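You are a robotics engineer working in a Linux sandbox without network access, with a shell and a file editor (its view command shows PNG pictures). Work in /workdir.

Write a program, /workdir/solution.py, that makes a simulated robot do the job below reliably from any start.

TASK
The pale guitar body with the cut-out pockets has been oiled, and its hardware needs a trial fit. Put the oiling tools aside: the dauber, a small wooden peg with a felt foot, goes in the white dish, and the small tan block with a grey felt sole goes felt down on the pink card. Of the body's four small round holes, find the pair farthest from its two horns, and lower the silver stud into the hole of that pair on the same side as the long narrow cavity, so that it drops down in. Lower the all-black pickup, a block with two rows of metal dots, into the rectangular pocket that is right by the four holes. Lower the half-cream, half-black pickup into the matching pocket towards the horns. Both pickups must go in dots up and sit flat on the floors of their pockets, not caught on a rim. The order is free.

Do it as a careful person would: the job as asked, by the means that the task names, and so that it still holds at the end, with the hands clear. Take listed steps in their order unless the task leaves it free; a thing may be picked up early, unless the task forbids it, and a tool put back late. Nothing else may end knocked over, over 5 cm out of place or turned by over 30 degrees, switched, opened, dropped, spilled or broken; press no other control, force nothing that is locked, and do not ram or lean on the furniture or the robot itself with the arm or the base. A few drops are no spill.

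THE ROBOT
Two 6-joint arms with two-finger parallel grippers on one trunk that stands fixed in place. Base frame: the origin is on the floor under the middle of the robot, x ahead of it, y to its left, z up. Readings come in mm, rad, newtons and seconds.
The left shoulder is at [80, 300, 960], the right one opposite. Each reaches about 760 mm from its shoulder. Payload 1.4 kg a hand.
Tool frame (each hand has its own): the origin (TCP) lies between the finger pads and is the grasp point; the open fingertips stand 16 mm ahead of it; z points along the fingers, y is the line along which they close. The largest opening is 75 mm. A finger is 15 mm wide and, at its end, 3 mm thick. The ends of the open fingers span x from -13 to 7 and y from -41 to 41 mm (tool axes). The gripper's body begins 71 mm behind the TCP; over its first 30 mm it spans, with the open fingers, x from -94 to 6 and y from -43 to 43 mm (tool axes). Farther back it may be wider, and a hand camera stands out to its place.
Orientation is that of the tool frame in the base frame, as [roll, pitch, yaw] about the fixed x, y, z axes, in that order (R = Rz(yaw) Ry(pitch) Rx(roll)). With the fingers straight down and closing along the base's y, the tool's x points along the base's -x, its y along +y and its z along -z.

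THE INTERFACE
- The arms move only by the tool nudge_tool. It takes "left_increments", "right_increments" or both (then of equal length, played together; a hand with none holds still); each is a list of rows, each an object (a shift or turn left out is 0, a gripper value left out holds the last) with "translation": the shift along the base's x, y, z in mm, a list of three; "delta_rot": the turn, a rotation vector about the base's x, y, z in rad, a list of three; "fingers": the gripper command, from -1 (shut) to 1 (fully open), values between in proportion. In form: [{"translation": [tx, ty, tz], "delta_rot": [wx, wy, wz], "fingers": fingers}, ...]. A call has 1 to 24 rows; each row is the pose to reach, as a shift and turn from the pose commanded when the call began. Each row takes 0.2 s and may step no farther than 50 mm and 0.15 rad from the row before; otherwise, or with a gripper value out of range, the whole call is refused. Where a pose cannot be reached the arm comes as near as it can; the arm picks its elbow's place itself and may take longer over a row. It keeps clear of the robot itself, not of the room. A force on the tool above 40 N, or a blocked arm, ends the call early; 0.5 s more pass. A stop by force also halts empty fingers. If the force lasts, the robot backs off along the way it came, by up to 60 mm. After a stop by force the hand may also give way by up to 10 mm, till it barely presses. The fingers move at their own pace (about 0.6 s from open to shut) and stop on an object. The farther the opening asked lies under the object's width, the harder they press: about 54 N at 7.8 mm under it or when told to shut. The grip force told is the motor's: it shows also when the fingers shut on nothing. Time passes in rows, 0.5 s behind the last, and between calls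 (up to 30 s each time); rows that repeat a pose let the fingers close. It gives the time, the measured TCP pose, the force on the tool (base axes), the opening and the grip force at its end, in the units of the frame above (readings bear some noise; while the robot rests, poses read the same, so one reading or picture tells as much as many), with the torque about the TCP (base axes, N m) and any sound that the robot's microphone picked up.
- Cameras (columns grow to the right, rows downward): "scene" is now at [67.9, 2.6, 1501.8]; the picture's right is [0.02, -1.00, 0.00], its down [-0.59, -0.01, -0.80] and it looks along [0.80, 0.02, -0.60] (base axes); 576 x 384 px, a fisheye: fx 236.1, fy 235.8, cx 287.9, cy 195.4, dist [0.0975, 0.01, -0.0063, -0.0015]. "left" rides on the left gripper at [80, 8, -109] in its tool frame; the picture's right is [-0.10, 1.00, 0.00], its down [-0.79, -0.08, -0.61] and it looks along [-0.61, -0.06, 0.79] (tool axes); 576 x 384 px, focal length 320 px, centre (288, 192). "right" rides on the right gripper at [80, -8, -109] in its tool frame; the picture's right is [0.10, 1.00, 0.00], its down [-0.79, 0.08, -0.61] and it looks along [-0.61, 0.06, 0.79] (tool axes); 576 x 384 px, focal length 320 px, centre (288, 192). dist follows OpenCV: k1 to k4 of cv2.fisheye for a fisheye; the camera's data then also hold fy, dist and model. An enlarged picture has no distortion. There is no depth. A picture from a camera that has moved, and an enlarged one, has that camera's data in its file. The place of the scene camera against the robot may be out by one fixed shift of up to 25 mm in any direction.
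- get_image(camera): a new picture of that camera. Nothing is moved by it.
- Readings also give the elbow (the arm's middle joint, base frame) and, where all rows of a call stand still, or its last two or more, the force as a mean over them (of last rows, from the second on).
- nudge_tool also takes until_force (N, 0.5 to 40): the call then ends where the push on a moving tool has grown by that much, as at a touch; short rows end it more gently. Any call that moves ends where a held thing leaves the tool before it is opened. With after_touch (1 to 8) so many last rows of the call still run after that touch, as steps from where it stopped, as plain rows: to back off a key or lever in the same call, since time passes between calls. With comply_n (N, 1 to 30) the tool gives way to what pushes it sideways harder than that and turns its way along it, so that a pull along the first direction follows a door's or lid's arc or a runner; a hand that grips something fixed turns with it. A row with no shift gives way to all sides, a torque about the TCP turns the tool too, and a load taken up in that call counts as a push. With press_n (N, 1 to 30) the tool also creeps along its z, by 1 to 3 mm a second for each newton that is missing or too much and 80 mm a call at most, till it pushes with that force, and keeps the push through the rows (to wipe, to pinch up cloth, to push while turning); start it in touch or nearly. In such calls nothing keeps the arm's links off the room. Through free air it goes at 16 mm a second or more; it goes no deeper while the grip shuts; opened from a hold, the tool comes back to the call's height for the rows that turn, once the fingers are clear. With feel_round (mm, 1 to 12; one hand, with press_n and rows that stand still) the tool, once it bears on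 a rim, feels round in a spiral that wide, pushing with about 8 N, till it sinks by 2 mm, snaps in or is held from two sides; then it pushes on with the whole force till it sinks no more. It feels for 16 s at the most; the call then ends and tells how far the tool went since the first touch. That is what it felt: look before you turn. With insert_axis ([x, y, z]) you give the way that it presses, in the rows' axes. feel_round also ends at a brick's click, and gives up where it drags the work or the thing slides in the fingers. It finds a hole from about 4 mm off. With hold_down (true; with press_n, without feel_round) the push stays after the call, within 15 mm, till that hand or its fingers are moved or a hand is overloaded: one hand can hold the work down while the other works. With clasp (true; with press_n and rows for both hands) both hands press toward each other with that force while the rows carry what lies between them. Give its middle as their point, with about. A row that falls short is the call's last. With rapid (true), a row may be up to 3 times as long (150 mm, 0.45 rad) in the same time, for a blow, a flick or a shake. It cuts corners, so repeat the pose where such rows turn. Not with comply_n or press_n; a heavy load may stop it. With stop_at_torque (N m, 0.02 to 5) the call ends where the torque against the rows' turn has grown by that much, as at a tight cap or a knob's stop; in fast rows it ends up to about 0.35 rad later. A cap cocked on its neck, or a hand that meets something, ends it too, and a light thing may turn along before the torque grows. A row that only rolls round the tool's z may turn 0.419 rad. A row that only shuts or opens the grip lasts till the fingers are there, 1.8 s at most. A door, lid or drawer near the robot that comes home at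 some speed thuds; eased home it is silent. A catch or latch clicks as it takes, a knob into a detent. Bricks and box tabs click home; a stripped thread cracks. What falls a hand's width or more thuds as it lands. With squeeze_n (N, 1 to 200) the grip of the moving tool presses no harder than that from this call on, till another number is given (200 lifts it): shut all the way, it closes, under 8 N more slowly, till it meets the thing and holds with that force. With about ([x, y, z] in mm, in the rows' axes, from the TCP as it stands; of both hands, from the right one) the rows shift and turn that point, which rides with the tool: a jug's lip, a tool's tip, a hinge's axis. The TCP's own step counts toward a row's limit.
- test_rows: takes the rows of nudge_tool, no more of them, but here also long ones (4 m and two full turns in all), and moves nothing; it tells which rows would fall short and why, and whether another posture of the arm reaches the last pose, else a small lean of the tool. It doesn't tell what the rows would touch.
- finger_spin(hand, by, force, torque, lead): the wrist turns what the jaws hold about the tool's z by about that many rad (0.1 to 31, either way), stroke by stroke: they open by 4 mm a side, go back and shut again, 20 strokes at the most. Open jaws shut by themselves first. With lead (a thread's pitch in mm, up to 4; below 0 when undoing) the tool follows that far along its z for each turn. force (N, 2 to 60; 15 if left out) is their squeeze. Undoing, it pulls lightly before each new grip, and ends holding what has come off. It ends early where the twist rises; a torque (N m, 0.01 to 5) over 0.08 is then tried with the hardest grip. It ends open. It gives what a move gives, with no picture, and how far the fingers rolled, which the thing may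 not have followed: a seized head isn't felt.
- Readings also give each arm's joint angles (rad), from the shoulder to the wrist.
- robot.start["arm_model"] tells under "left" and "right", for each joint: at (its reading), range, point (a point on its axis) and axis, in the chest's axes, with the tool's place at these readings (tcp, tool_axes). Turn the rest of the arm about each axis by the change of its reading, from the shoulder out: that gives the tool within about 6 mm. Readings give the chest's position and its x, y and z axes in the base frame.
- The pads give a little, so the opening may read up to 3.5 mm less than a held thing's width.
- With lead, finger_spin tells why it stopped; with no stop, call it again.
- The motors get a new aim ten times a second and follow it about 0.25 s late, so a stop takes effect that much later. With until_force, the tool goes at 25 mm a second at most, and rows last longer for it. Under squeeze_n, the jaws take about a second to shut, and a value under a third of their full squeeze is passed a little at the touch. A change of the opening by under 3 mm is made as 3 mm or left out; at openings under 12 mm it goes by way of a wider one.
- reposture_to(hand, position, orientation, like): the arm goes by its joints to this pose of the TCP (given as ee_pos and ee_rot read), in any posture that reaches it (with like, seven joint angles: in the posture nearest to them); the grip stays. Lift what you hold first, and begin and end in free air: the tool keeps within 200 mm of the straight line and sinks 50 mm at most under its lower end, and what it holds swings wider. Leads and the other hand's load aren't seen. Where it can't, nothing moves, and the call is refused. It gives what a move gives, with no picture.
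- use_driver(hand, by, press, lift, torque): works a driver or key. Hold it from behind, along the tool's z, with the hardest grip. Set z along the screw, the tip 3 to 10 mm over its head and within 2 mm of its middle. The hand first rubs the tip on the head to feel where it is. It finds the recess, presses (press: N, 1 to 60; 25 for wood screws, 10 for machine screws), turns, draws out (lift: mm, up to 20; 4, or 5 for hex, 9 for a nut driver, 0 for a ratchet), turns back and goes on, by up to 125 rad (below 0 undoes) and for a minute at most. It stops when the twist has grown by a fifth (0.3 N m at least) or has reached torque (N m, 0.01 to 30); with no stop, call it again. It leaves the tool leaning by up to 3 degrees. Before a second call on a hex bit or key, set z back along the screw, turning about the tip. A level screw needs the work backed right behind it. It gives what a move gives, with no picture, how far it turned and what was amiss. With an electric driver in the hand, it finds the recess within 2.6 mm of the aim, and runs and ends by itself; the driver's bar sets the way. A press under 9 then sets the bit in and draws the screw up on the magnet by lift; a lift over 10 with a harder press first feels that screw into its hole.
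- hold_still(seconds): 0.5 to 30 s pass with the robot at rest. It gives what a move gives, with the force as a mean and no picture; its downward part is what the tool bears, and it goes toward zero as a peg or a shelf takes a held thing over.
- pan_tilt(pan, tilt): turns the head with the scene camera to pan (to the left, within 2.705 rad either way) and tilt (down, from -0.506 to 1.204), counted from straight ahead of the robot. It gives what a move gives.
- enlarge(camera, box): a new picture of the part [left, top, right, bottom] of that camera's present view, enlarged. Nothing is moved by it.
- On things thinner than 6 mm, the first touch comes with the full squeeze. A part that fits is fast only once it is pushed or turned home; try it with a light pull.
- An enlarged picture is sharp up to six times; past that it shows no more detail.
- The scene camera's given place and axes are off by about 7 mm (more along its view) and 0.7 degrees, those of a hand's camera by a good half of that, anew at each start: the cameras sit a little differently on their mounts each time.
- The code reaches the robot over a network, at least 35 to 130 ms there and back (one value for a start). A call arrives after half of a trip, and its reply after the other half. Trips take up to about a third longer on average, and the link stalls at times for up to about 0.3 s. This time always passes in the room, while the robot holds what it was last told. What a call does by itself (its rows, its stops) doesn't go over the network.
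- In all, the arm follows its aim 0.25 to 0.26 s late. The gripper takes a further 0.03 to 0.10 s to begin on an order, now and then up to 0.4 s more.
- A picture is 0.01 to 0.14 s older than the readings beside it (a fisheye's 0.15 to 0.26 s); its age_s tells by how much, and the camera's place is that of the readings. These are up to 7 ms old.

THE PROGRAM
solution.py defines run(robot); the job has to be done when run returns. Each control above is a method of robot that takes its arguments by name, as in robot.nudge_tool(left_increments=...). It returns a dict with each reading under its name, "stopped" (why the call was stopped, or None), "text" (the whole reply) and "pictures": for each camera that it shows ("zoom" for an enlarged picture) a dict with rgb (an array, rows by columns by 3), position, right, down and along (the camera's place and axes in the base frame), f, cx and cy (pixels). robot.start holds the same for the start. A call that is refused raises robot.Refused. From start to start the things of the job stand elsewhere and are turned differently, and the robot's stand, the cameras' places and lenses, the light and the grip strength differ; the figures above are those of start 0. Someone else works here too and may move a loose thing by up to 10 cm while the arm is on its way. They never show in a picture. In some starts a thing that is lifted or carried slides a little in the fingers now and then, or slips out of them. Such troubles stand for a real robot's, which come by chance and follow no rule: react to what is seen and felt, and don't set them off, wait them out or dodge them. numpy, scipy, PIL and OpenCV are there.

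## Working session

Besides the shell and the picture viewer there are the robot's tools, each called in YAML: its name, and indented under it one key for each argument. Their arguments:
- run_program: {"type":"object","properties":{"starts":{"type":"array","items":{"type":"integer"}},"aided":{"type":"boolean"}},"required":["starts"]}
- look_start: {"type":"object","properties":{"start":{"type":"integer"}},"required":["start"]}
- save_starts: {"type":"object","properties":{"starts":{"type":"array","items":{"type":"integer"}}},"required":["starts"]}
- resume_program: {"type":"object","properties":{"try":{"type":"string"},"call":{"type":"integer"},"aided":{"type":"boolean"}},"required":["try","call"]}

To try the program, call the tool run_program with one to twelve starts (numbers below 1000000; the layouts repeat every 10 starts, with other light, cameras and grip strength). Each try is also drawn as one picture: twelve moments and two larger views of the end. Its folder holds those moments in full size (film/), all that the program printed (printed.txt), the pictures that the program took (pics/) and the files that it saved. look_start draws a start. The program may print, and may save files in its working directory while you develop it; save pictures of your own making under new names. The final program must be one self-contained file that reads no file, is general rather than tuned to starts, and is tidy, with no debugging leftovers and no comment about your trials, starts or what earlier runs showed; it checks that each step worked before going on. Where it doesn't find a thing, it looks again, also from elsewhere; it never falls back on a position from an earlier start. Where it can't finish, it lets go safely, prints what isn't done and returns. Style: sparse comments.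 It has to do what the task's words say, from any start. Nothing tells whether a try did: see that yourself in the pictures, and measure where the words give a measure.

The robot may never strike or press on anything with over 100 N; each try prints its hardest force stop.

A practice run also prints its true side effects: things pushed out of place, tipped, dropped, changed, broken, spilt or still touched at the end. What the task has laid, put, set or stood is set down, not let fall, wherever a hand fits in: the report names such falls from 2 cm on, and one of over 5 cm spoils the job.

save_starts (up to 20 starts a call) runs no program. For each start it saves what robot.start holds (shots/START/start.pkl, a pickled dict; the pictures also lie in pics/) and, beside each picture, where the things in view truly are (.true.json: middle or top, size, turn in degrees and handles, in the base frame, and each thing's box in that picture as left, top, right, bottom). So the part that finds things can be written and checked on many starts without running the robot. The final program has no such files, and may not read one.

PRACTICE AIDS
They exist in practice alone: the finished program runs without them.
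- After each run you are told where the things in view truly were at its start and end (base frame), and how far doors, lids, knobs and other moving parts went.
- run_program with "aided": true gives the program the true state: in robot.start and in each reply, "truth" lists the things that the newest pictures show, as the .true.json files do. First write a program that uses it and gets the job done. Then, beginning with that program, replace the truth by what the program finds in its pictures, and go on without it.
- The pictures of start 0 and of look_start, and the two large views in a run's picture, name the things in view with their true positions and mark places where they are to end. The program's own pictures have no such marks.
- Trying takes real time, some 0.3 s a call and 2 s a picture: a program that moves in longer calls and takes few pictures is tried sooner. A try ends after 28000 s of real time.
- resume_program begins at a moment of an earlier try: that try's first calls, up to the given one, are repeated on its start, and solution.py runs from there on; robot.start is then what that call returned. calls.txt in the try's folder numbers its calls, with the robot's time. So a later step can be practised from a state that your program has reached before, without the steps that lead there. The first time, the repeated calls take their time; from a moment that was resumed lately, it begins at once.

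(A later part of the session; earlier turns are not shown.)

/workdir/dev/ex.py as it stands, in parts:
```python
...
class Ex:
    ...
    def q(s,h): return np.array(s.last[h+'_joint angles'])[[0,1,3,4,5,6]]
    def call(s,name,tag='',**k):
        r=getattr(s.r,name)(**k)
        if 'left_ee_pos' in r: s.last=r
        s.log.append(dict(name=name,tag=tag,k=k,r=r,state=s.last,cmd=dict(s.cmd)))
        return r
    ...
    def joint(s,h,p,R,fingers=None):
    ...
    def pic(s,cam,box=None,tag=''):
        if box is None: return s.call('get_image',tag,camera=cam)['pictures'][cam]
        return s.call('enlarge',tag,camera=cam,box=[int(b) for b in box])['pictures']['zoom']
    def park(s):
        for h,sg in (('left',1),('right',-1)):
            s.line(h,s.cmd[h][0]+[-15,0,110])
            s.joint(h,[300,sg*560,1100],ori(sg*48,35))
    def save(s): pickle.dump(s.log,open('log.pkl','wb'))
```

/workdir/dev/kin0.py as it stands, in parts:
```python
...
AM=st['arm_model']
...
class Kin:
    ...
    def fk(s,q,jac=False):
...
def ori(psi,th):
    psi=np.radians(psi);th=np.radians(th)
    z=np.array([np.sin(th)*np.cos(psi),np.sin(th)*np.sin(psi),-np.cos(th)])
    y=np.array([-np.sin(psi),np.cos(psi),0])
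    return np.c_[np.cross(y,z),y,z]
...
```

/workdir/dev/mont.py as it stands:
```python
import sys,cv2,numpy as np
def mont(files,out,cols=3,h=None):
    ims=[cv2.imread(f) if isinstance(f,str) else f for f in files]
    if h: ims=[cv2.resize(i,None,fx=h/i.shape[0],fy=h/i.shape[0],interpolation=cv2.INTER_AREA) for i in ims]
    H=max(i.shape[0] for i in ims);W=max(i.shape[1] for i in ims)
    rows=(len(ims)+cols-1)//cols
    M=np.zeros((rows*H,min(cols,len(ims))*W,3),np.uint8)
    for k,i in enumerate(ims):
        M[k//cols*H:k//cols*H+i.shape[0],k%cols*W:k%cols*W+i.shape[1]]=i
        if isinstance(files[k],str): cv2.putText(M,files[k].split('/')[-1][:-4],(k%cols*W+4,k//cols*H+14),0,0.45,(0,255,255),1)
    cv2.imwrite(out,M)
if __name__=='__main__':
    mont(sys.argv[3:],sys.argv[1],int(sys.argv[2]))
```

View /workdir/m.png

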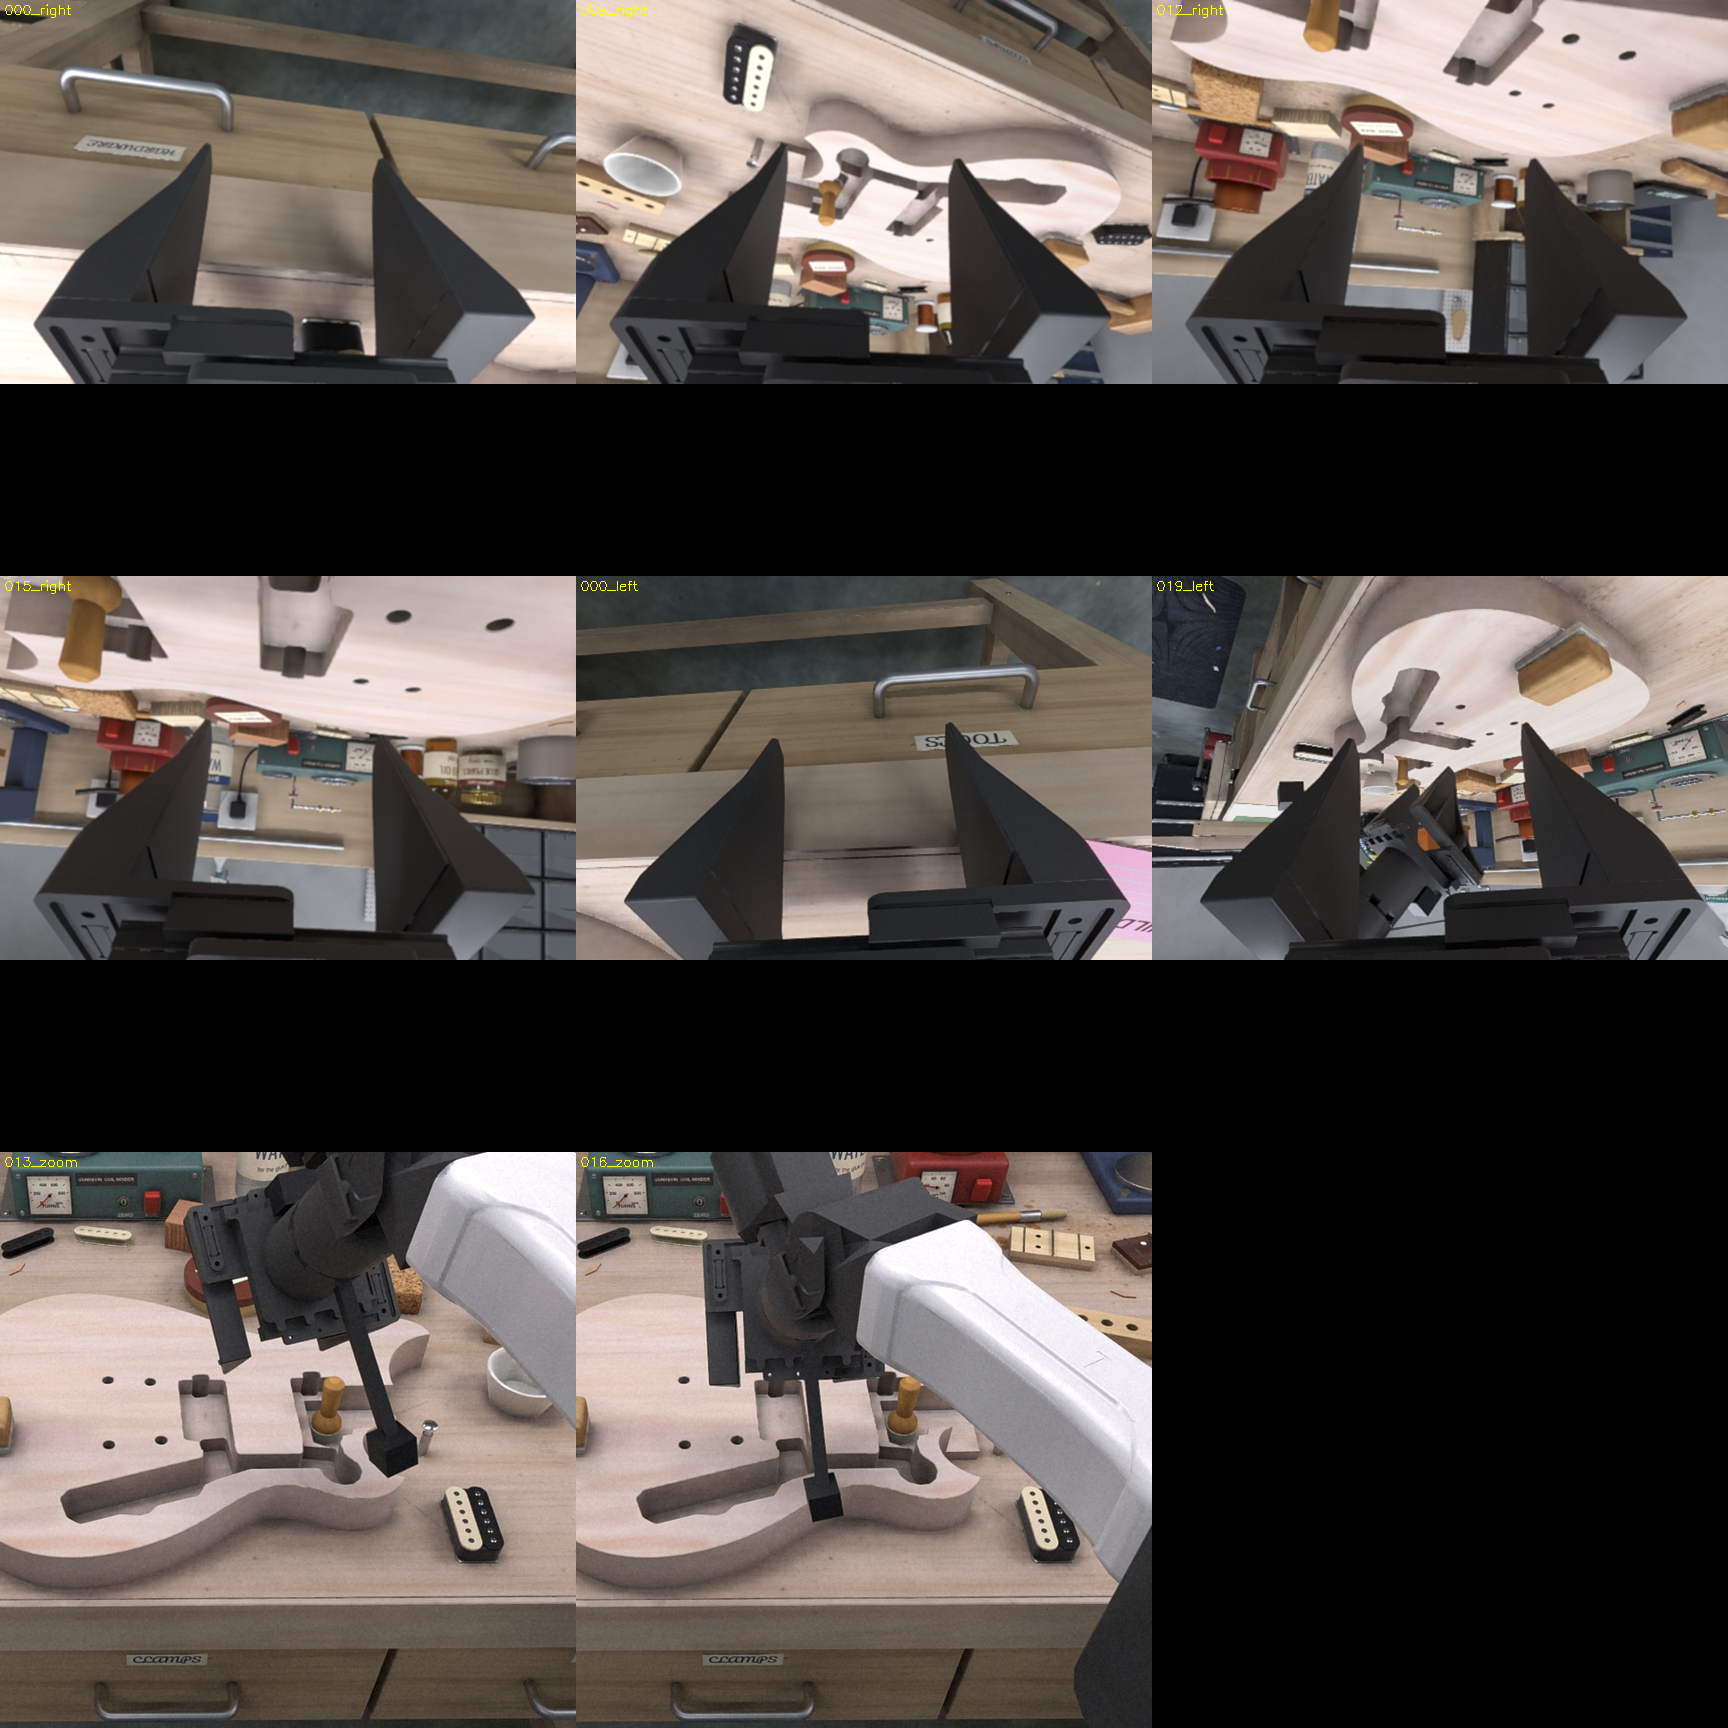

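```bash
cd /workdir; python3 dev/mont.py m.png 2 runs/003_start0/pics/021_left.png runs/003_start0/pics/022_zoom.png; cd dev; python3 -c "
from ex import *
L=pickle.load(open('../runs/003_start0/log.pkl','rb'))
from kin0 import AM
K=Kin(AM['right'])
np.set_printoptions(precision=1,suppress=True,linewidth=200)
prev=None
for i,l in enumerate(L):
    if l['name']!='nudge_tool' or 'right_increments' not in l['k']: continue
    s=l['state'];q=np.array(s['right_joint angles'])[[0,1,3,4,5,6]]
    p,R=K.fk(q)
    Rr=Rot.from_euler('xyz',s['right_ee_rot']).as_matrix()
    qc=q.copy()
    for it in range(20):
        pp,RR,J=K.fk(qc,True); e=np.r_[l['cmd']['right'][0]-pp,200*Rot.from_matrix(l['cmd']['right'][1]@RR.T).as_rotvec()]; qc+=np.linalg.solve(J,e)
    if i<75: print(i,'fkerr',p-s['right_ee_pos'],'dq mrad',(q-qc)*1000,'cmd step',None if prev is None else (qc-prev)*1000)
    prev=qc
"

```

```text
2 fkerr [-0.1 -0.1 -0. ] dq mrad [0.7 9.4 3.3 1.9 0.5 0.3] cmd step None
3 fkerr [0.1 0.2 0. ] dq mrad [ 7.9 10.6 -6.2 10.   7.5  1.9] cmd step [-819.2 -372.3   90.6 -328.1    2.    17.4]
6 fkerr [-0.2 -0.   0.3] dq mrad [  5.  -13.7  20.7 -20.5  -2.3   1.1] cmd step [1093.9  399.4 -407.9  357.6   -6.2   -3.3]
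8 fkerr [-0.1  0.5 -0.2] dq mrad [  0.9 -11.9  10.4   2.6  -4.   -4.4] cmd step [ 128.1  281.2 -268.7 -444.1   85.7   96.6]
11 fkerr [ 0.1 -0.4 -0.6] dq mrad [ -3.5 -19.7  14.   -2.9 -10.   -8.2] cmd step [ 110.4  115.8   41.4 -181.5  264.   270.8]
19 fkerr [-0.1  0.1 -0.1] dq mrad [ -2.1 -17.1  20.5  -7.6  -9.   -7. ] cmd step [ -1.5   9.3 -16.5   6.7  -1.   -1.2]
20 fkerr [-0.  -0.2 -1.1] dq mrad [ -0.6 -15.7  16.5  -9.7  -8.1  -5.9] cmd step [ -1.4   9.6 -17.    7.   -1.   -1.2]
21 fkerr [ 0.1 -0.5  0.4] dq mrad [  0.8 -17.6  17.2 -10.   -5.1  -2.7] cmd step [ -1.4   9.9 -17.7   7.4  -0.9  -1.2]
22 fkerr [ 0.3 -0.5 -0.4] dq mrad [ 0.3 -9.8  7.5 -5.7 -3.2 -1.6] cmd step [ -1.4  10.2 -18.3   7.7  -0.9  -1.1]
23 fkerr [ 0.2 -0.3 -0. ] dq mrad [ 1.7 -3.4 -7.4  2.1 -2.2 -0.4] cmd step [ -1.4  10.6 -19.1   8.1  -0.9  -1.1]
24 fkerr [-0.1 -0.3 -0.1] dq mrad [ 2.1 -9.4  2.6 -2.4 -1.3  0.7] cmd step [ -1.4  11.  -20.    8.6  -0.9  -1.1]
25 fkerr [0.1 0.2 0.1] dq mrad [  3.5 -11.9   9.6  -6.5  -0.4   1.8] cmd step [ -1.4  11.5 -21.    9.1  -0.9  -1.1]
26 fkerr [0.  0.1 0.6] dq mrad [  2.9 -10.    3.7  -4.2   0.5   0.9] cmd step [ -1.4  12.1 -22.1   9.7  -0.9  -1.1]
27 fkerr [ 0.3 -0.1  0.4] dq mrad [ 1.5 -0.9  0.6 -1.5 -0.4  1.8] cmd step [  1.4 -12.1  22.1  -9.7   0.9   1.1]
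28 fkerr [ 0.  -0.1 -0.2] dq mrad [  0.1  10.6 -18.4   7.6  -1.3  -1.3] cmd step [  1.4 -11.5  21.   -9.1   0.9   1.1]
29 fkerr [-0.4  0.6 -0.2] dq mrad [ 0.7 19.6 -8.4  9.1 -2.2 -0.4] cmd step [  1.4 -11.   20.   -8.6   0.9   1.1]
30 fkerr [-0.1  0.3 -0.2] dq mrad [-0.7 18.2 -6.5  8.3 -3.2 -1.6] cmd step [  1.4 -10.6  19.1  -8.1   0.9   1.1]
31 fkerr [0.1 0.3 0.5] dq mrad [-2.2 14.4 -2.8  6.  -4.1 -2.7] cmd step [  1.4 -10.2  18.3  -7.7   0.9   1.1]
32 fkerr [ 0.1 -0.  -0.3] dq mrad [-2.6 17.3 -4.5  8.3 -5.1 -3.9] cmd step [ 1.4 -9.9 17.7 -7.4  0.9  1.2]
33 fkerr [-0.2  0.2  0.1] dq mrad [-2.1 14.9 -0.5  6.4 -6.  -5. ] cmd step [ 1.4 -9.6 17.  -7.   1.   1.2]
34 fkerr [-0.1  0.3  0.5] dq mrad [-3.5 15.3 -0.   4.1 -7.  -6.2] cmd step [ 1.5 -9.3 16.5 -6.7  1.   1.2]
35 fkerr [-0.1  0.3 -0.5] dq mrad [-5.  17.4 -2.   5.6 -7.9 -7.4] cmd step [ 1.5 -9.1 16.  -6.5  1.   1.2]
36 fkerr [ 0.2  0.2 -0.4] dq mrad [-4.4 19.3 -8.5  9.8 -6.9 -6.6] cmd step [ 1.5 -8.9 15.5 -6.2  1.   1.2]
37 fkerr [0.  0.8 0.3] dq mrad [-3.9 16.9 -7.6  8.8 -7.9 -7.7] cmd step [ 1.5 -8.7 15.1 -6.   1.   1.2]
38 fkerr [-0.1  0.2  0.2] dq mrad [ -5.4  20.4 -12.3  11.6  -8.8  -6.9] cmd step [ 1.5 -8.5 14.7 -5.8  1.   1.2]
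39 fkerr [ 0.4 -0.2 -0. ] dq mrad [ -3.9  21.7 -10.6  10.2  -5.8  -7.1] cmd step [ 1.5 -8.3 14.3 -5.6  1.   1.2]
40 fkerr [-0.2 -0.  -0.2] dq mrad [-3.4 19.9 -8.6 10.6 -5.8 -6.3] cmd step [ 1.5 -8.1 14.  -5.4  1.   1.2]
41 fkerr [0.2 0.1 0.1] dq mrad [-1.9 12.7  3.4  5.2 -4.8 -5.1] cmd step [ -1.5   8.1 -14.    5.4  -1.   -1.2]
42 fkerr [-0.1  0.5  0.5] dq mrad [-0.4  4.4 10.7  0.6 -3.8 -3.9] cmd step [ -1.5   8.3 -14.3   5.6  -1.   -1.2]
43 fkerr [ 0.2  0.3 -0.5] dq mrad [-0.9 -2.1 11.4 -3.2 -3.9 -2.7] cmd step [ -1.5   8.5 -14.7   5.8  -1.   -1.2]
44 fkerr [ 0.3 -0.2  0.2] dq mrad [ -1.4 -10.7  12.5  -5.2  -2.9  -1.6] cmd step [ -1.5   8.7 -15.1   6.   -1.   -1.2]
45 fkerr [-0.2 -0.3 -1. ] dq mrad [ -1.  -12.6   9.   -1.4  -1.9  -0.4] cmd step [ -1.5   8.9 -15.5   6.2  -1.   -1.2]
46 fkerr [-0.4  0.3  0.2] dq mrad [ 1.5 -9.7 -1.   2.1 -1.   0.8] cmd step [ -1.5   9.1 -16.    6.5  -1.   -1.2]
47 fkerr [ 0.1 -0.8  0.5] dq mrad [-1.1 -8.4 -3.8  2.9 -1.7 -1.3] cmd step [  2.6   5.7 -10.2   5.2   1.7   2.1]
48 fkerr [ 0.1  0.3 -0.1] dq mrad [-1.7 -5.2 -3.4 -1.5 -3.4 -3.4] cmd step [  2.6   5.8 -10.4   5.4   1.7   2.1]
49 fkerr [ 0.   0.5 -0.6] dq mrad [-2.3 -7.1  2.3 -5.  -5.1 -5.5] cmd step [  2.6   5.9 -10.7   5.5   1.7   2.1]
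50 fkerr [-0.   0.9 -0.1] dq mrad [-2.9 -3.1 -7.8  1.4 -6.8 -5.5] cmd step [  2.6   6.1 -11.    5.6   1.7   2.1]
51 fkerr [-0.   0.5  0. ] dq mrad [ -5.4  -2.3 -12.5   4.6  -8.5  -7.6] cmd step [  2.6   6.2 -11.3   5.8   1.7   2.1]
52 fkerr [ 0.4 -0.4 -0.3] dq mrad [ -5.    0.3 -16.9   5.6  -6.2  -6.7] cmd step [  2.6   6.4 -11.6   6.    1.7   2.1]
53 fkerr [-0.2 -0.   0. ] dq mrad [-3.6 -8.2 -3.   1.5 -5.8 -6.8] cmd step [  2.6   6.5 -11.9   6.1   1.7   2.1]
54 fkerr [ 0.3  0.1 -0.1] dq mrad [-3.1 -5.9 -4.7  0.1 -6.5 -5.8] cmd step [  2.6   6.7 -12.3   6.3   1.7   2.1]
55 fkerr [ 0.1 -0.5 -0.5] dq mrad [ -2.6  -1.2 -15.    6.5  -4.8  -3.8] cmd step [-2.6 -6.7 12.3 -6.3 -1.7 -2.1]
56 fkerr [ 0.  -0.1  0.2] dq mrad [-0.   3.3 -2.9  3.6 -3.2 -1.7] cmd step [-2.6 -6.5 11.9 -6.1 -1.7 -2.1]
57 fkerr [-0.   0.9  0.3] dq mrad [  1.6   9.7 -14.5   9.6  -1.5   0.4] cmd step [-2.6 -6.4 11.6 -6.  -1.7 -2.1]
58 fkerr [-0.   0.2  0.1] dq mrad [  2.1  15.9 -21.8  15.4   0.2   1.5] cmd step [-2.6 -6.2 11.3 -5.8 -1.7 -2.1]
59 fkerr [ 0.1 -0.4 -0.1] dq mrad [  0.7  21.9 -29.7  20.    1.9   3.5] cmd step [-2.6 -6.1 11.  -5.6 -1.7 -2.1]
60 fkerr [-0.1 -0.1 -0.3] dq mrad [  0.3  24.8 -27.4  19.5   3.6   3.6] cmd step [-2.6 -5.9 10.7 -5.5 -1.7 -2.1]
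61 fkerr [-0.   0.3 -0.1] dq mrad [  2.9  19.6 -11.8  12.9   5.3   5.7] cmd step [-2.6 -5.8 10.4 -5.4 -1.7 -2.1]
62 fkerr [-0.   0.5 -0.5] dq mrad [  3.5  24.3 -17.   15.1   6.    5.8] cmd step [-2.6 -5.7 10.2 -5.2 -1.7 -2.1]
63 fkerr [-0.   0.3  0.2] dq mrad [  3.1  18.8 -10.   11.2   5.7   5.9] cmd step [-2.6 -5.6  9.9 -5.1 -1.7 -2.1]
64 fkerr [ 0.2 -0.3  0. ] dq mrad [  1.7  24.3 -20.7  18.2   5.5   5. ] cmd step [-2.6 -5.4  9.7 -5.  -1.7 -2.1]
65 fkerr [ 0.3 -0.7  0. ] dq mrad [  2.4  20.6 -16.2  16.1   7.2   7.1] cmd step [-2.6 -5.3  9.5 -4.9 -1.7 -2.1]
66 fkerr [ 0.   0.5 -0.1] dq mrad [  4.   25.9 -22.5  16.9   6.9   6.2] cmd step [-2.6 -5.2  9.3 -4.8 -1.7 -2.1]
67 fkerr [ 0.1  0.1 -0. ] dq mrad [  2.6  21.  -13.7  14.6   5.7   6.3] cmd step [-2.6 -5.1  9.1 -4.7 -1.7 -2.1]
68 fkerr [ 0.3 -0.4 -0.3] dq mrad [  3.3  26.  -22.6  18.2   7.4   6.4] cmd step [-2.6 -5.1  8.9 -4.6 -1.8 -2.1]
69 fkerr [ 0.1 -0.5 -0.3] dq mrad [  0.6  21.  -13.7  14.6   5.7   4.3] cmd step [ 2.6  5.1 -8.9  4.6  1.8  2.1]
70 fkerr [-0.2  0.1 -0.4] dq mrad [ 2.  15.9 -4.5  9.9  3.9  2.2] cmd step [ 2.6  5.1 -9.1  4.7  1.7  2.1]
71 fkerr [ 0.3 -0.4  0.4] dq mrad [-2.6 10.6 -4.2  5.1  2.2  0.1] cmd step [ 2.6  5.2 -9.3  4.8  1.7  2.1]
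72 fkerr [ 0.3 -0.   0.2] dq mrad [-3.3  5.3  1.3  0.2  0.5 -2. ] cmd step [ 2.6  5.3 -9.5  4.9  1.7  2.1]
73 fkerr [ 0.3 -0.4 -0.5] dq mrad [-3.9  1.8 -4.   4.2 -1.3 -4.1] cmd step [ 2.6  5.4 -9.7  5.   1.7  2.1]
74 fkerr [ 0.2 -0.1 -0.5] dq mrad [-3.5 -3.7  2.   1.1 -3.  -4.2] cmd step [ 2.6  5.6 -9.9  5.1  1.7  2.1]
```

View /workdir/m.png

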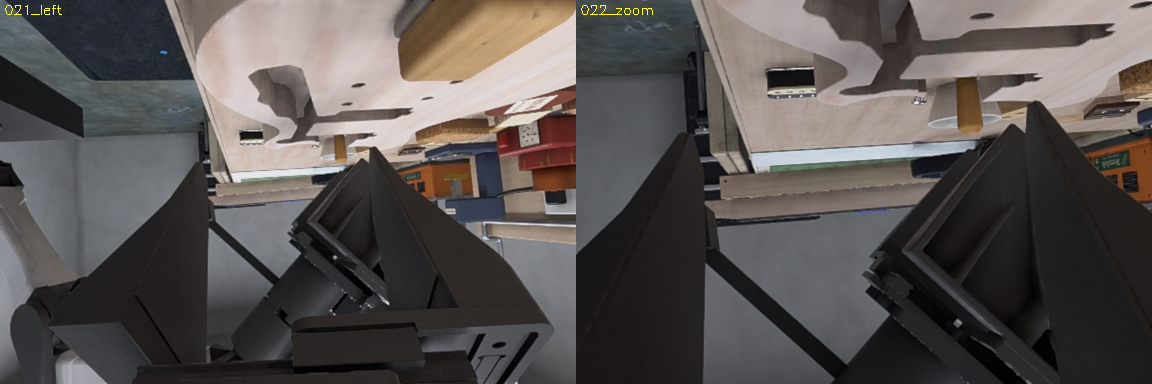

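```bash
cd /workdir; cat > solution.py <<'EOF'
import sys; sys.path.insert(0,'/workdir/dev')
from ex import *
import cv2
def fish(pic,P):
    d=np.atleast_2d(P)-pic['position']; c=d@np.array([pic['right'],pic['down'],pic['along']]).T
    r=np.hypot(c[:,0],c[:,1]); t=np.arctan2(r,c[:,2]); k=pic['dist']
    td=t*(1+k[0]*t**2+k[1]*t**4+k[2]*t**6+k[3]*t**8)
    return np.c_[pic['cx']+pic['f']*td*c[:,0]/r,pic['cy']+pic['fy']*td*c[:,1]/r]
def run(robot):
    e=Ex(robot)
    e.park()
    e.call('pan_tilt',pan=0,tilt=0.8)
    r=e.call('get_image',camera='scene'); sc=r['pictures']['scene']
    T={t['name']:np.array(t.get('centre',t.get('top'))) for t in r['truth']}
    g=T['guitar body']
    def z(P,h):
        u,v=fish(sc,P)[0]; return e.pic('scene',[u-h,v-h,u+h,v+h])
    z(g,78)
    for dy in (-110,110):
        z(g+[-10,dy,20],48)
    z(g+[-10,-110,20],24)
    for n in ('bridge stud','black pickup','cream striped pickup','felt waxing block','white oil dish','build card'):
        if n in T: z(T[n],32)
    e.joint('right',[420,g[1]-100,1040],ori(15,10)); e.pic('right'); e.pic('right',[144,0,432,288])
    e.joint('right',[g[0]-130,g[1]-90,1075],ori(20,28)); e.pic('right'); e.pic('right',[144,0,432,200])
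    e.joint('right',[g[0]-100,g[1]-10,1045],ori(15,35)); e.pic('right'); e.pic('right',[144,0,432,200])
    e.joint('right',[300,-560,1100],ori(-48,35))
    e.joint('left',[430,g[1]+180,1060],ori(-25,18)); e.pic('left'); e.pic('left',[144,0,432,288])
    e.joint('left',[g[0]-90,g[1]+130,1060],ori(-50,37)); e.pic('left'); e.pic('left',[144,0,432,200])
    e.save()
EOF
```

```text
(no output)
```

run_program:
  starts: [8,6,2]
  aided: true

```text
start 8: the program crashed; ended at 10 s after 6 calls; force stops 0; side effects: none; picture: runs/004_start8/film.png
truly, at the start (base frame, mm): bridge stud middle [550.0, -200.0, 918.0], turned -90.0 degrees; lower tailpiece hole top [522.0, 78.0, 916.0], turned -15.0 degrees; felt oil dauber middle [564.0, -113.0, 943.0], turned -90.0 degrees; white oil dish middle [584.0, -450.0, 918.0], turned 3.0 degrees; felt waxing block middle [530.0, 190.0, 958.0], turned -90.0 degrees; build card middle [447.0, 302.0, 901.0], turned 76.0 degrees; black pickup middle [559.0, 351.0, 910.0], turned 31.0 degrees; bridge pickup pocket top [563.0, -5.0, 924.0], turned -90.0 degrees; cream striped pickup middle [460.0, -220.0, 910.0], turned -90.0 degrees; neck pickup pocket top [564.0, -103.0, 924.0], turned -90.0 degrees; hardware drawer middle [600.0, -360.0, 740.0], slid to 0.0 (shut 0.0, open 360.0); tool drawer middle [600.0, 420.0, 740.0], slid to 0.0 (shut 0.0, open 360.0); guitar body middle [569.0, -6.0, 921.0], turned -90.0 degrees; drilled stud holder middle [705.0, -350.0, 911.0], turned -108.0 degrees; clamp drawer middle [600.0, 30.0, 740.0], slid to 0.0 (shut 0.0, open 360.0)
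truly, at the end (base frame, mm): lower tailpiece hole top [522.0, 78.0, 916.0], turned -15.0 degrees; felt oil dauber middle [564.0, -113.0, 943.0], turned -90.0 degrees; white oil dish middle [584.0, -450.0, 918.0], turned 3.0 degrees; felt waxing block middle [530.0, 190.0, 958.0], turned -90.0 degrees; build card middle [447.0, 302.0, 901.0], turned 76.0 degrees; black pickup middle [559.0, 351.0, 910.0], turned 31.0 degrees; bridge pickup pocket top [563.0, -5.0, 924.0], turned -90.0 degrees; cream striped pickup middle [460.0, -220.0, 910.0], turned -90.0 degrees; neck pickup pocket top [564.0, -103.0, 924.0], turned -90.0 degrees; wooden mallet middle [712.0, 555.0, 930.0], turned 88.0 degrees
truly, parts that move: hardware drawer slides from 0 (shut) to 360 (open) mm: 0 at the start, 0 to 0 on the way, 0 at the end; tool drawer slides from 0 (shut) to 360 (open) mm: 0 at the start, 0 to 0 on the way, 0 at the end; clamp drawer slides from 0 (shut) to 360 (open) mm: 0 at the start, 0 to 0 on the way, 0 at the end
Traceback (most recent call last):
  File "solution.py", line 15, in run
    g=T['guitar body']
      ~^^^^^^^^^^^^^^^
KeyError: 'guitar body'

start 6: the program crashed; ended at 10 s after 6 calls; force stops 0; side effects: none; picture: runs/004_start6/film.png
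truly, at the start (base frame, mm): lower tailpiece hole top [572.0, -22.0, 916.0], turned -15.0 degrees; felt oil dauber middle [614.0, -213.0, 943.0], turned -90.0 degrees; felt waxing block middle [580.0, 90.0, 958.0], turned -90.0 degrees; build card middle [633.0, 349.0, 901.0], turned 88.0 degrees; black pickup middle [686.0, 230.0, 910.0], turned -19.0 degrees; bridge pickup pocket top [613.0, -105.0, 924.0], turned -90.0 degrees; neck pickup pocket top [614.0, -203.0, 924.0], turned -90.0 degrees; tool drawer middle [650.0, 320.0, 740.0], slid to 0.0 (shut 0.0, open 360.0); hardware drawer middle [650.0, -460.0, 740.0], slid to 0.0 (shut 0.0, open 360.0); guitar body middle [619.0, -106.0, 921.0], turned -90.0 degrees; clamp drawer middle [650.0, -70.0, 740.0], slid to 0.0 (shut 0.0, open 360.0); drilled stud holder middle [755.0, -450.0, 911.0], turned -108.0 degrees; wooden mallet middle [762.0, 455.0, 930.0], turned 88.0 degrees
truly, at the end (base frame, mm): lower tailpiece hole top [572.0, -22.0, 916.0], turned -15.0 degrees; felt oil dauber middle [614.0, -213.0, 943.0], turned -90.0 degrees; white oil dish middle [636.0, -383.0, 918.0], turned -77.0 degrees; felt waxing block middle [580.0, 90.0, 958.0], turned -90.0 degrees; build card middle [633.0, 349.0, 901.0], turned 88.0 degrees; black pickup middle [686.0, 230.0, 910.0], turned -19.0 degrees; bridge pickup pocket top [613.0, -105.0, 924.0], turned -90.0 degrees; cream striped pickup middle [510.0, -320.0, 910.0], turned -90.0 degrees; neck pickup pocket top [614.0, -203.0, 924.0], turned -90.0 degrees
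truly, parts that move: tool drawer slides from 0 (shut) to 360 (open) mm: 0 at the start, 0 to 0 on the way, 0 at the end; hardware drawer slides from 0 (shut) to 360 (open) mm: 0 at the start, 0 to 0 on the way, 0 at the end; clamp drawer slides from 0 (shut) to 360 (open) mm: 0 at the start, 0 to 0 on the way, 0 at the end
Traceback (most recent call last):
  File "solution.py", line 15, in run
    g=T['guitar body']
      ~^^^^^^^^^^^^^^^
KeyError: 'guitar body'

start 2: the program crashed; ended at 10 s after 6 calls; force stops 0; side effects: none; picture: runs/004_start2/film.png
truly, at the start (base frame, mm): bridge stud middle [550.0, -250.0, 918.0], turned -90.0 degrees; lower tailpiece hole top [522.0, 28.0, 916.0], turned -15.0 degrees; felt oil dauber middle [564.0, -163.0, 943.0], turned -90.0 degrees; felt waxing block middle [530.0, 140.0, 958.0], turned -90.0 degrees; black pickup middle [474.0, 311.0, 910.0], turned -49.0 degrees; bridge pickup pocket top [563.0, -55.0, 924.0], turned -90.0 degrees; cream striped pickup middle [460.0, -270.0, 910.0], turned -90.0 degrees; neck pickup pocket top [564.0, -153.0, 924.0], turned -90.0 degrees; tool drawer middle [600.0, 370.0, 740.0], slid to 0.0 (shut 0.0, open 360.0); hardware drawer middle [600.0, -410.0, 740.0], slid to 0.0 (shut 0.0, open 360.0); guitar body middle [569.0, -56.0, 921.0], turned -90.0 degrees; drilled stud holder middle [705.0, -400.0, 911.0], turned -108.0 degrees; clamp drawer middle [600.0, -20.0, 740.0], slid to 0.0 (shut 0.0, open 360.0)
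truly, at the end (base frame, mm): lower tailpiece hole top [522.0, 28.0, 916.0], turned -15.0 degrees; felt oil dauber middle [564.0, -163.0, 943.0], turned -90.0 degrees; white oil dish middle [538.0, -420.0, 918.0], turned -34.0 degrees; felt waxing block middle [530.0, 140.0, 958.0], turned -90.0 degrees; build card middle [542.0, 436.0, 901.0], turned -59.0 degrees; black pickup middle [474.0, 311.0, 910.0], turned -49.0 degrees; bridge pickup pocket top [563.0, -55.0, 924.0], turned -90.0 degrees; cream striped pickup middle [460.0, -270.0, 910.0], turned -90.0 degrees; neck pickup pocket top [564.0, -153.0, 924.0], turned -90.0 degrees; wooden mallet middle [712.0, 505.0, 930.0], turned 88.0 degrees
truly, parts that move: tool drawer slides from 0 (shut) to 360 (open) mm: 0 at the start, 0 to 0 on the way, 0 at the end; hardware drawer slides from 0 (shut) to 360 (open) mm: 0 at the start, 0 to 0 on the way, 0 at the end; clamp drawer slides from 0 (shut) to 360 (open) mm: 0 at the start, 0 to 0 on the way, 0 at the end
Traceback (most recent call last):
  File "solution.py", line 15, in run
    g=T['guitar body']
      ~^^^^^^^^^^^^^^^
KeyError: 'guitar body'
```

```bash
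cd /workdir; sed -i "s/g=T\['guitar body'\]/g=T['bridge pickup pocket']+[6,-1,-3]; T.setdefault('bridge stud',g+[-19,-194,-3])/" solution.py
```

```text
(no output)
```

run_program:
  starts: [8,6,2]
  aided: true

```text
start 8: the program ran to its end; ended at 28 s after 32 calls; force stops 0; side effects: none; picture: runs/005_start8/film.png
truly, at the start (base frame, mm): bridge stud middle [550.0, -200.0, 918.0], turned -90.0 degrees; lower tailpiece hole top [522.0, 78.0, 916.0], turned -15.0 degrees; felt oil dauber middle [564.0, -113.0, 943.0], turned -90.0 degrees; white oil dish middle [584.0, -450.0, 918.0], turned 3.0 degrees; felt waxing block middle [530.0, 190.0, 958.0], turned -90.0 degrees; build card middle [447.0, 302.0, 901.0], turned 76.0 degrees; black pickup middle [559.0, 351.0, 910.0], turned 31.0 degrees; bridge pickup pocket top [563.0, -5.0, 924.0], turned -90.0 degrees; cream striped pickup middle [460.0, -220.0, 910.0], turned -90.0 degrees; neck pickup pocket top [564.0, -103.0, 924.0], turned -90.0 degrees; hardware drawer middle [600.0, -360.0, 740.0], slid to 0.0 (shut 0.0, open 360.0); tool drawer middle [600.0, 420.0, 740.0], slid to 0.0 (shut 0.0, open 360.0); guitar body middle [569.0, -6.0, 921.0], turned -90.0 degrees; drilled stud holder middle [705.0, -350.0, 911.0], turned -108.0 degrees; clamp drawer middle [600.0, 30.0, 740.0], slid to 0.0 (shut 0.0, open 360.0)
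truly, at the end (base frame, mm): lower tailpiece hole top [522.0, 78.0, 916.0], turned -15.0 degrees; felt oil dauber middle [564.0, -113.0, 943.0], turned -90.0 degrees; white oil dish middle [584.0, -450.0, 918.0], turned 3.0 degrees; felt waxing block middle [530.0, 190.0, 958.0], turned -90.0 degrees; build card middle [447.0, 302.0, 901.0], turned 76.0 degrees; black pickup middle [559.0, 351.0, 910.0], turned 31.0 degrees; bridge pickup pocket top [563.0, -5.0, 924.0], turned -90.0 degrees; cream striped pickup middle [460.0, -220.0, 910.0], turned -90.0 degrees; neck pickup pocket top [564.0, -103.0, 924.0], turned -90.0 degrees; guitar body middle [569.0, -6.0, 921.0], turned -90.0 degrees; clamp drawer middle [600.0, 30.0, 740.0], slid to 0.0 (shut 0.0, open 360.0); wax tin lid middle [792.0, -42.0, 920.0], turned -62.0 degrees; paste wax tin middle [792.0, -42.0, 911.0], turned -62.0 degrees; wood paring middle [835.0, 189.0, 901.0], turned -40.0 degrees; black pickup bobbin middle [880.0, 180.0, 906.0], turned -55.0 degrees; tool drawer middle [600.0, 420.0, 740.0], slid to 0.0 (shut 0.0, open 360.0)
truly, parts that move: hardware drawer slides from 0 (shut) to 360 (open) mm: 0 at the start, 0 to 0 on the way, 0 at the end; tool drawer slides from 0 (shut) to 360 (open) mm: 0 at the start, 0 to 0 on the way, 0 at the end; clamp drawer slides from 0 (shut) to 360 (open) mm: 0 at the start, 0 to 0 on the way, 0 at the end
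IK fail [420, np.float64(-106.0), 1040]

start 6: the program ran to its end; ended at 29 s after 32 calls; force stops 0; side effects: none; picture: runs/005_start6/film.png
truly, at the start (base frame, mm): lower tailpiece hole top [572.0, -22.0, 916.0], turned -15.0 degrees; felt oil dauber middle [614.0, -213.0, 943.0], turned -90.0 degrees; felt waxing block middle [580.0, 90.0, 958.0], turned -90.0 degrees; build card middle [633.0, 349.0, 901.0], turned 88.0 degrees; black pickup middle [686.0, 230.0, 910.0], turned -19.0 degrees; bridge pickup pocket top [613.0, -105.0, 924.0], turned -90.0 degrees; neck pickup pocket top [614.0, -203.0, 924.0], turned -90.0 degrees; tool drawer middle [650.0, 320.0, 740.0], slid to 0.0 (shut 0.0, open 360.0); hardware drawer middle [650.0, -460.0, 740.0], slid to 0.0 (shut 0.0, open 360.0); guitar body middle [619.0, -106.0, 921.0], turned -90.0 degrees; clamp drawer middle [650.0, -70.0, 740.0], slid to 0.0 (shut 0.0, open 360.0); drilled stud holder middle [755.0, -450.0, 911.0], turned -108.0 degrees; wooden mallet middle [762.0, 455.0, 930.0], turned 88.0 degrees
truly, at the end (base frame, mm): lower tailpiece hole top [572.0, -22.0, 916.0], turned -15.0 degrees; felt oil dauber middle [614.0, -213.0, 943.0], turned -90.0 degrees; white oil dish middle [636.0, -383.0, 918.0], turned -77.0 degrees; felt waxing block middle [580.0, 90.0, 958.0], turned -90.0 degrees; build card middle [633.0, 349.0, 901.0], turned 88.0 degrees; bridge pickup pocket top [613.0, -105.0, 924.0], turned -90.0 degrees; cream striped pickup middle [510.0, -320.0, 910.0], turned -90.0 degrees; neck pickup pocket top [614.0, -203.0, 924.0], turned -90.0 degrees; guitar body middle [619.0, -106.0, 921.0], turned -90.0 degrees; clamp drawer middle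 [650.0, -70.0, 740.0], slid to 0.0 (shut 0.0, open 360.0); tool drawer middle [650.0, 320.0, 740.0], slid to 0.0 (shut 0.0, open 360.0); wax tin lid middle [842.0, -142.0, 920.0], turned -62.0 degrees; paste wax tin middle [842.0, -142.0, 911.0], turned -62.0 degrees
truly, parts that move: tool drawer slides from 0 (shut) to 360 (open) mm: 0 at the start, 0 to 0 on the way, 0 at the end; hardware drawer slides from 0 (shut) to 360 (open) mm: 0 at the start, 0 to 0 on the way, 0 at the end; clamp drawer slides from 0 (shut) to 360 (open) mm: 0 at the start, 0 to 0 on the way, 0 at the end
IK fail [430, np.float64(74.0), 1060]
IK fail [np.float64(529.0), np.float64(24.0), 1060]

start 2: the program ran to its end; ended at 29 s after 32 calls; force stops 0; side effects: none; picture: runs/005_start2/film.png
truly, at the start (base frame, mm): bridge stud middle [550.0, -250.0, 918.0], turned -90.0 degrees; lower tailpiece hole top [522.0, 28.0, 916.0], turned -15.0 degrees; felt oil dauber middle [564.0, -163.0, 943.0], turned -90.0 degrees; felt waxing block middle [530.0, 140.0, 958.0], turned -90.0 degrees; black pickup middle [474.0, 311.0, 910.0], turned -49.0 degrees; bridge pickup pocket top [563.0, -55.0, 924.0], turned -90.0 degrees; cream striped pickup middle [460.0, -270.0, 910.0], turned -90.0 degrees; neck pickup pocket top [564.0, -153.0, 924.0], turned -90.0 degrees; tool drawer middle [600.0, 370.0, 740.0], slid to 0.0 (shut 0.0, open 360.0); hardware drawer middle [600.0, -410.0, 740.0], slid to 0.0 (shut 0.0, open 360.0); guitar body middle [569.0, -56.0, 921.0], turned -90.0 degrees; drilled stud holder middle [705.0, -400.0, 911.0], turned -108.0 degrees; clamp drawer middle [600.0, -20.0, 740.0], slid to 0.0 (shut 0.0, open 360.0)
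truly, at the end (base frame, mm): lower tailpiece hole top [522.0, 28.0, 916.0], turned -15.0 degrees; felt oil dauber middle [564.0, -163.0, 943.0], turned -90.0 degrees; white oil dish middle [538.0, -420.0, 918.0], turned -34.0 degrees; felt waxing block middle [530.0, 140.0, 958.0], turned -90.0 degrees; build card middle [542.0, 436.0, 901.0], turned -59.0 degrees; black pickup middle [474.0, 311.0, 910.0], turned -49.0 degrees; bridge pickup pocket top [563.0, -55.0, 924.0], turned -90.0 degrees; cream striped pickup middle [460.0, -270.0, 910.0], turned -90.0 degrees; neck pickup pocket top [564.0, -153.0, 924.0], turned -90.0 degrees; guitar body middle [569.0, -56.0, 921.0], turned -90.0 degrees; clamp drawer middle [600.0, -20.0, 740.0], slid to 0.0 (shut 0.0, open 360.0); wax tin lid middle [792.0, -92.0, 920.0], turned -62.0 degrees; paste wax tin middle [792.0, -92.0, 911.0], turned -62.0 degrees; black pickup bobbin middle [880.0, 130.0, 906.0], turned -55.0 degrees; cream pickup bobbin middle [892.0, 45.0, 906.0], turned -102.0 degrees; tool drawer middle [600.0, 370.0, 740.0], slid to 0.0 (shut 0.0, open 360.0)
truly, parts that move: tool drawer slides from 0 (shut) to 360 (open) mm: 0 at the start, 0 to 0 on the way, 0 at the end; hardware drawer slides from 0 (shut) to 360 (open) mm: 0 at the start, 0 to 0 on the way, 0 at the end; clamp drawer slides from 0 (shut) to 360 (open) mm: 0 at the start, 0 to 0 on the way, 0 at the end
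IK fail [420, np.float64(-156.0), 1040]
```

```bash
cd /workdir; ls runs/005_start8/pics/*.png | xargs -n1 basename | tr '\n' ' '; python3 dev/mont.py m.png 3 runs/005_start8/pics/0{08,09,10,11,12,13,14,15,16}_zoom.png
```

```text
000_left.png 000_right.png 000_scene.png 007_scene.png 008_zoom.png 009_zoom.png 010_zoom.png 011_zoom.png 012_zoom.png 013_zoom.png 014_zoom.png 015_zoom.png 016_zoom.png 017_zoom.png 020_right.png 021_zoom.png 023_right.png 024_zoom.png 026_right.png 027_zoom.png 031_left.png 032_zoom.png 035_left.png 036_zoom.png 
```

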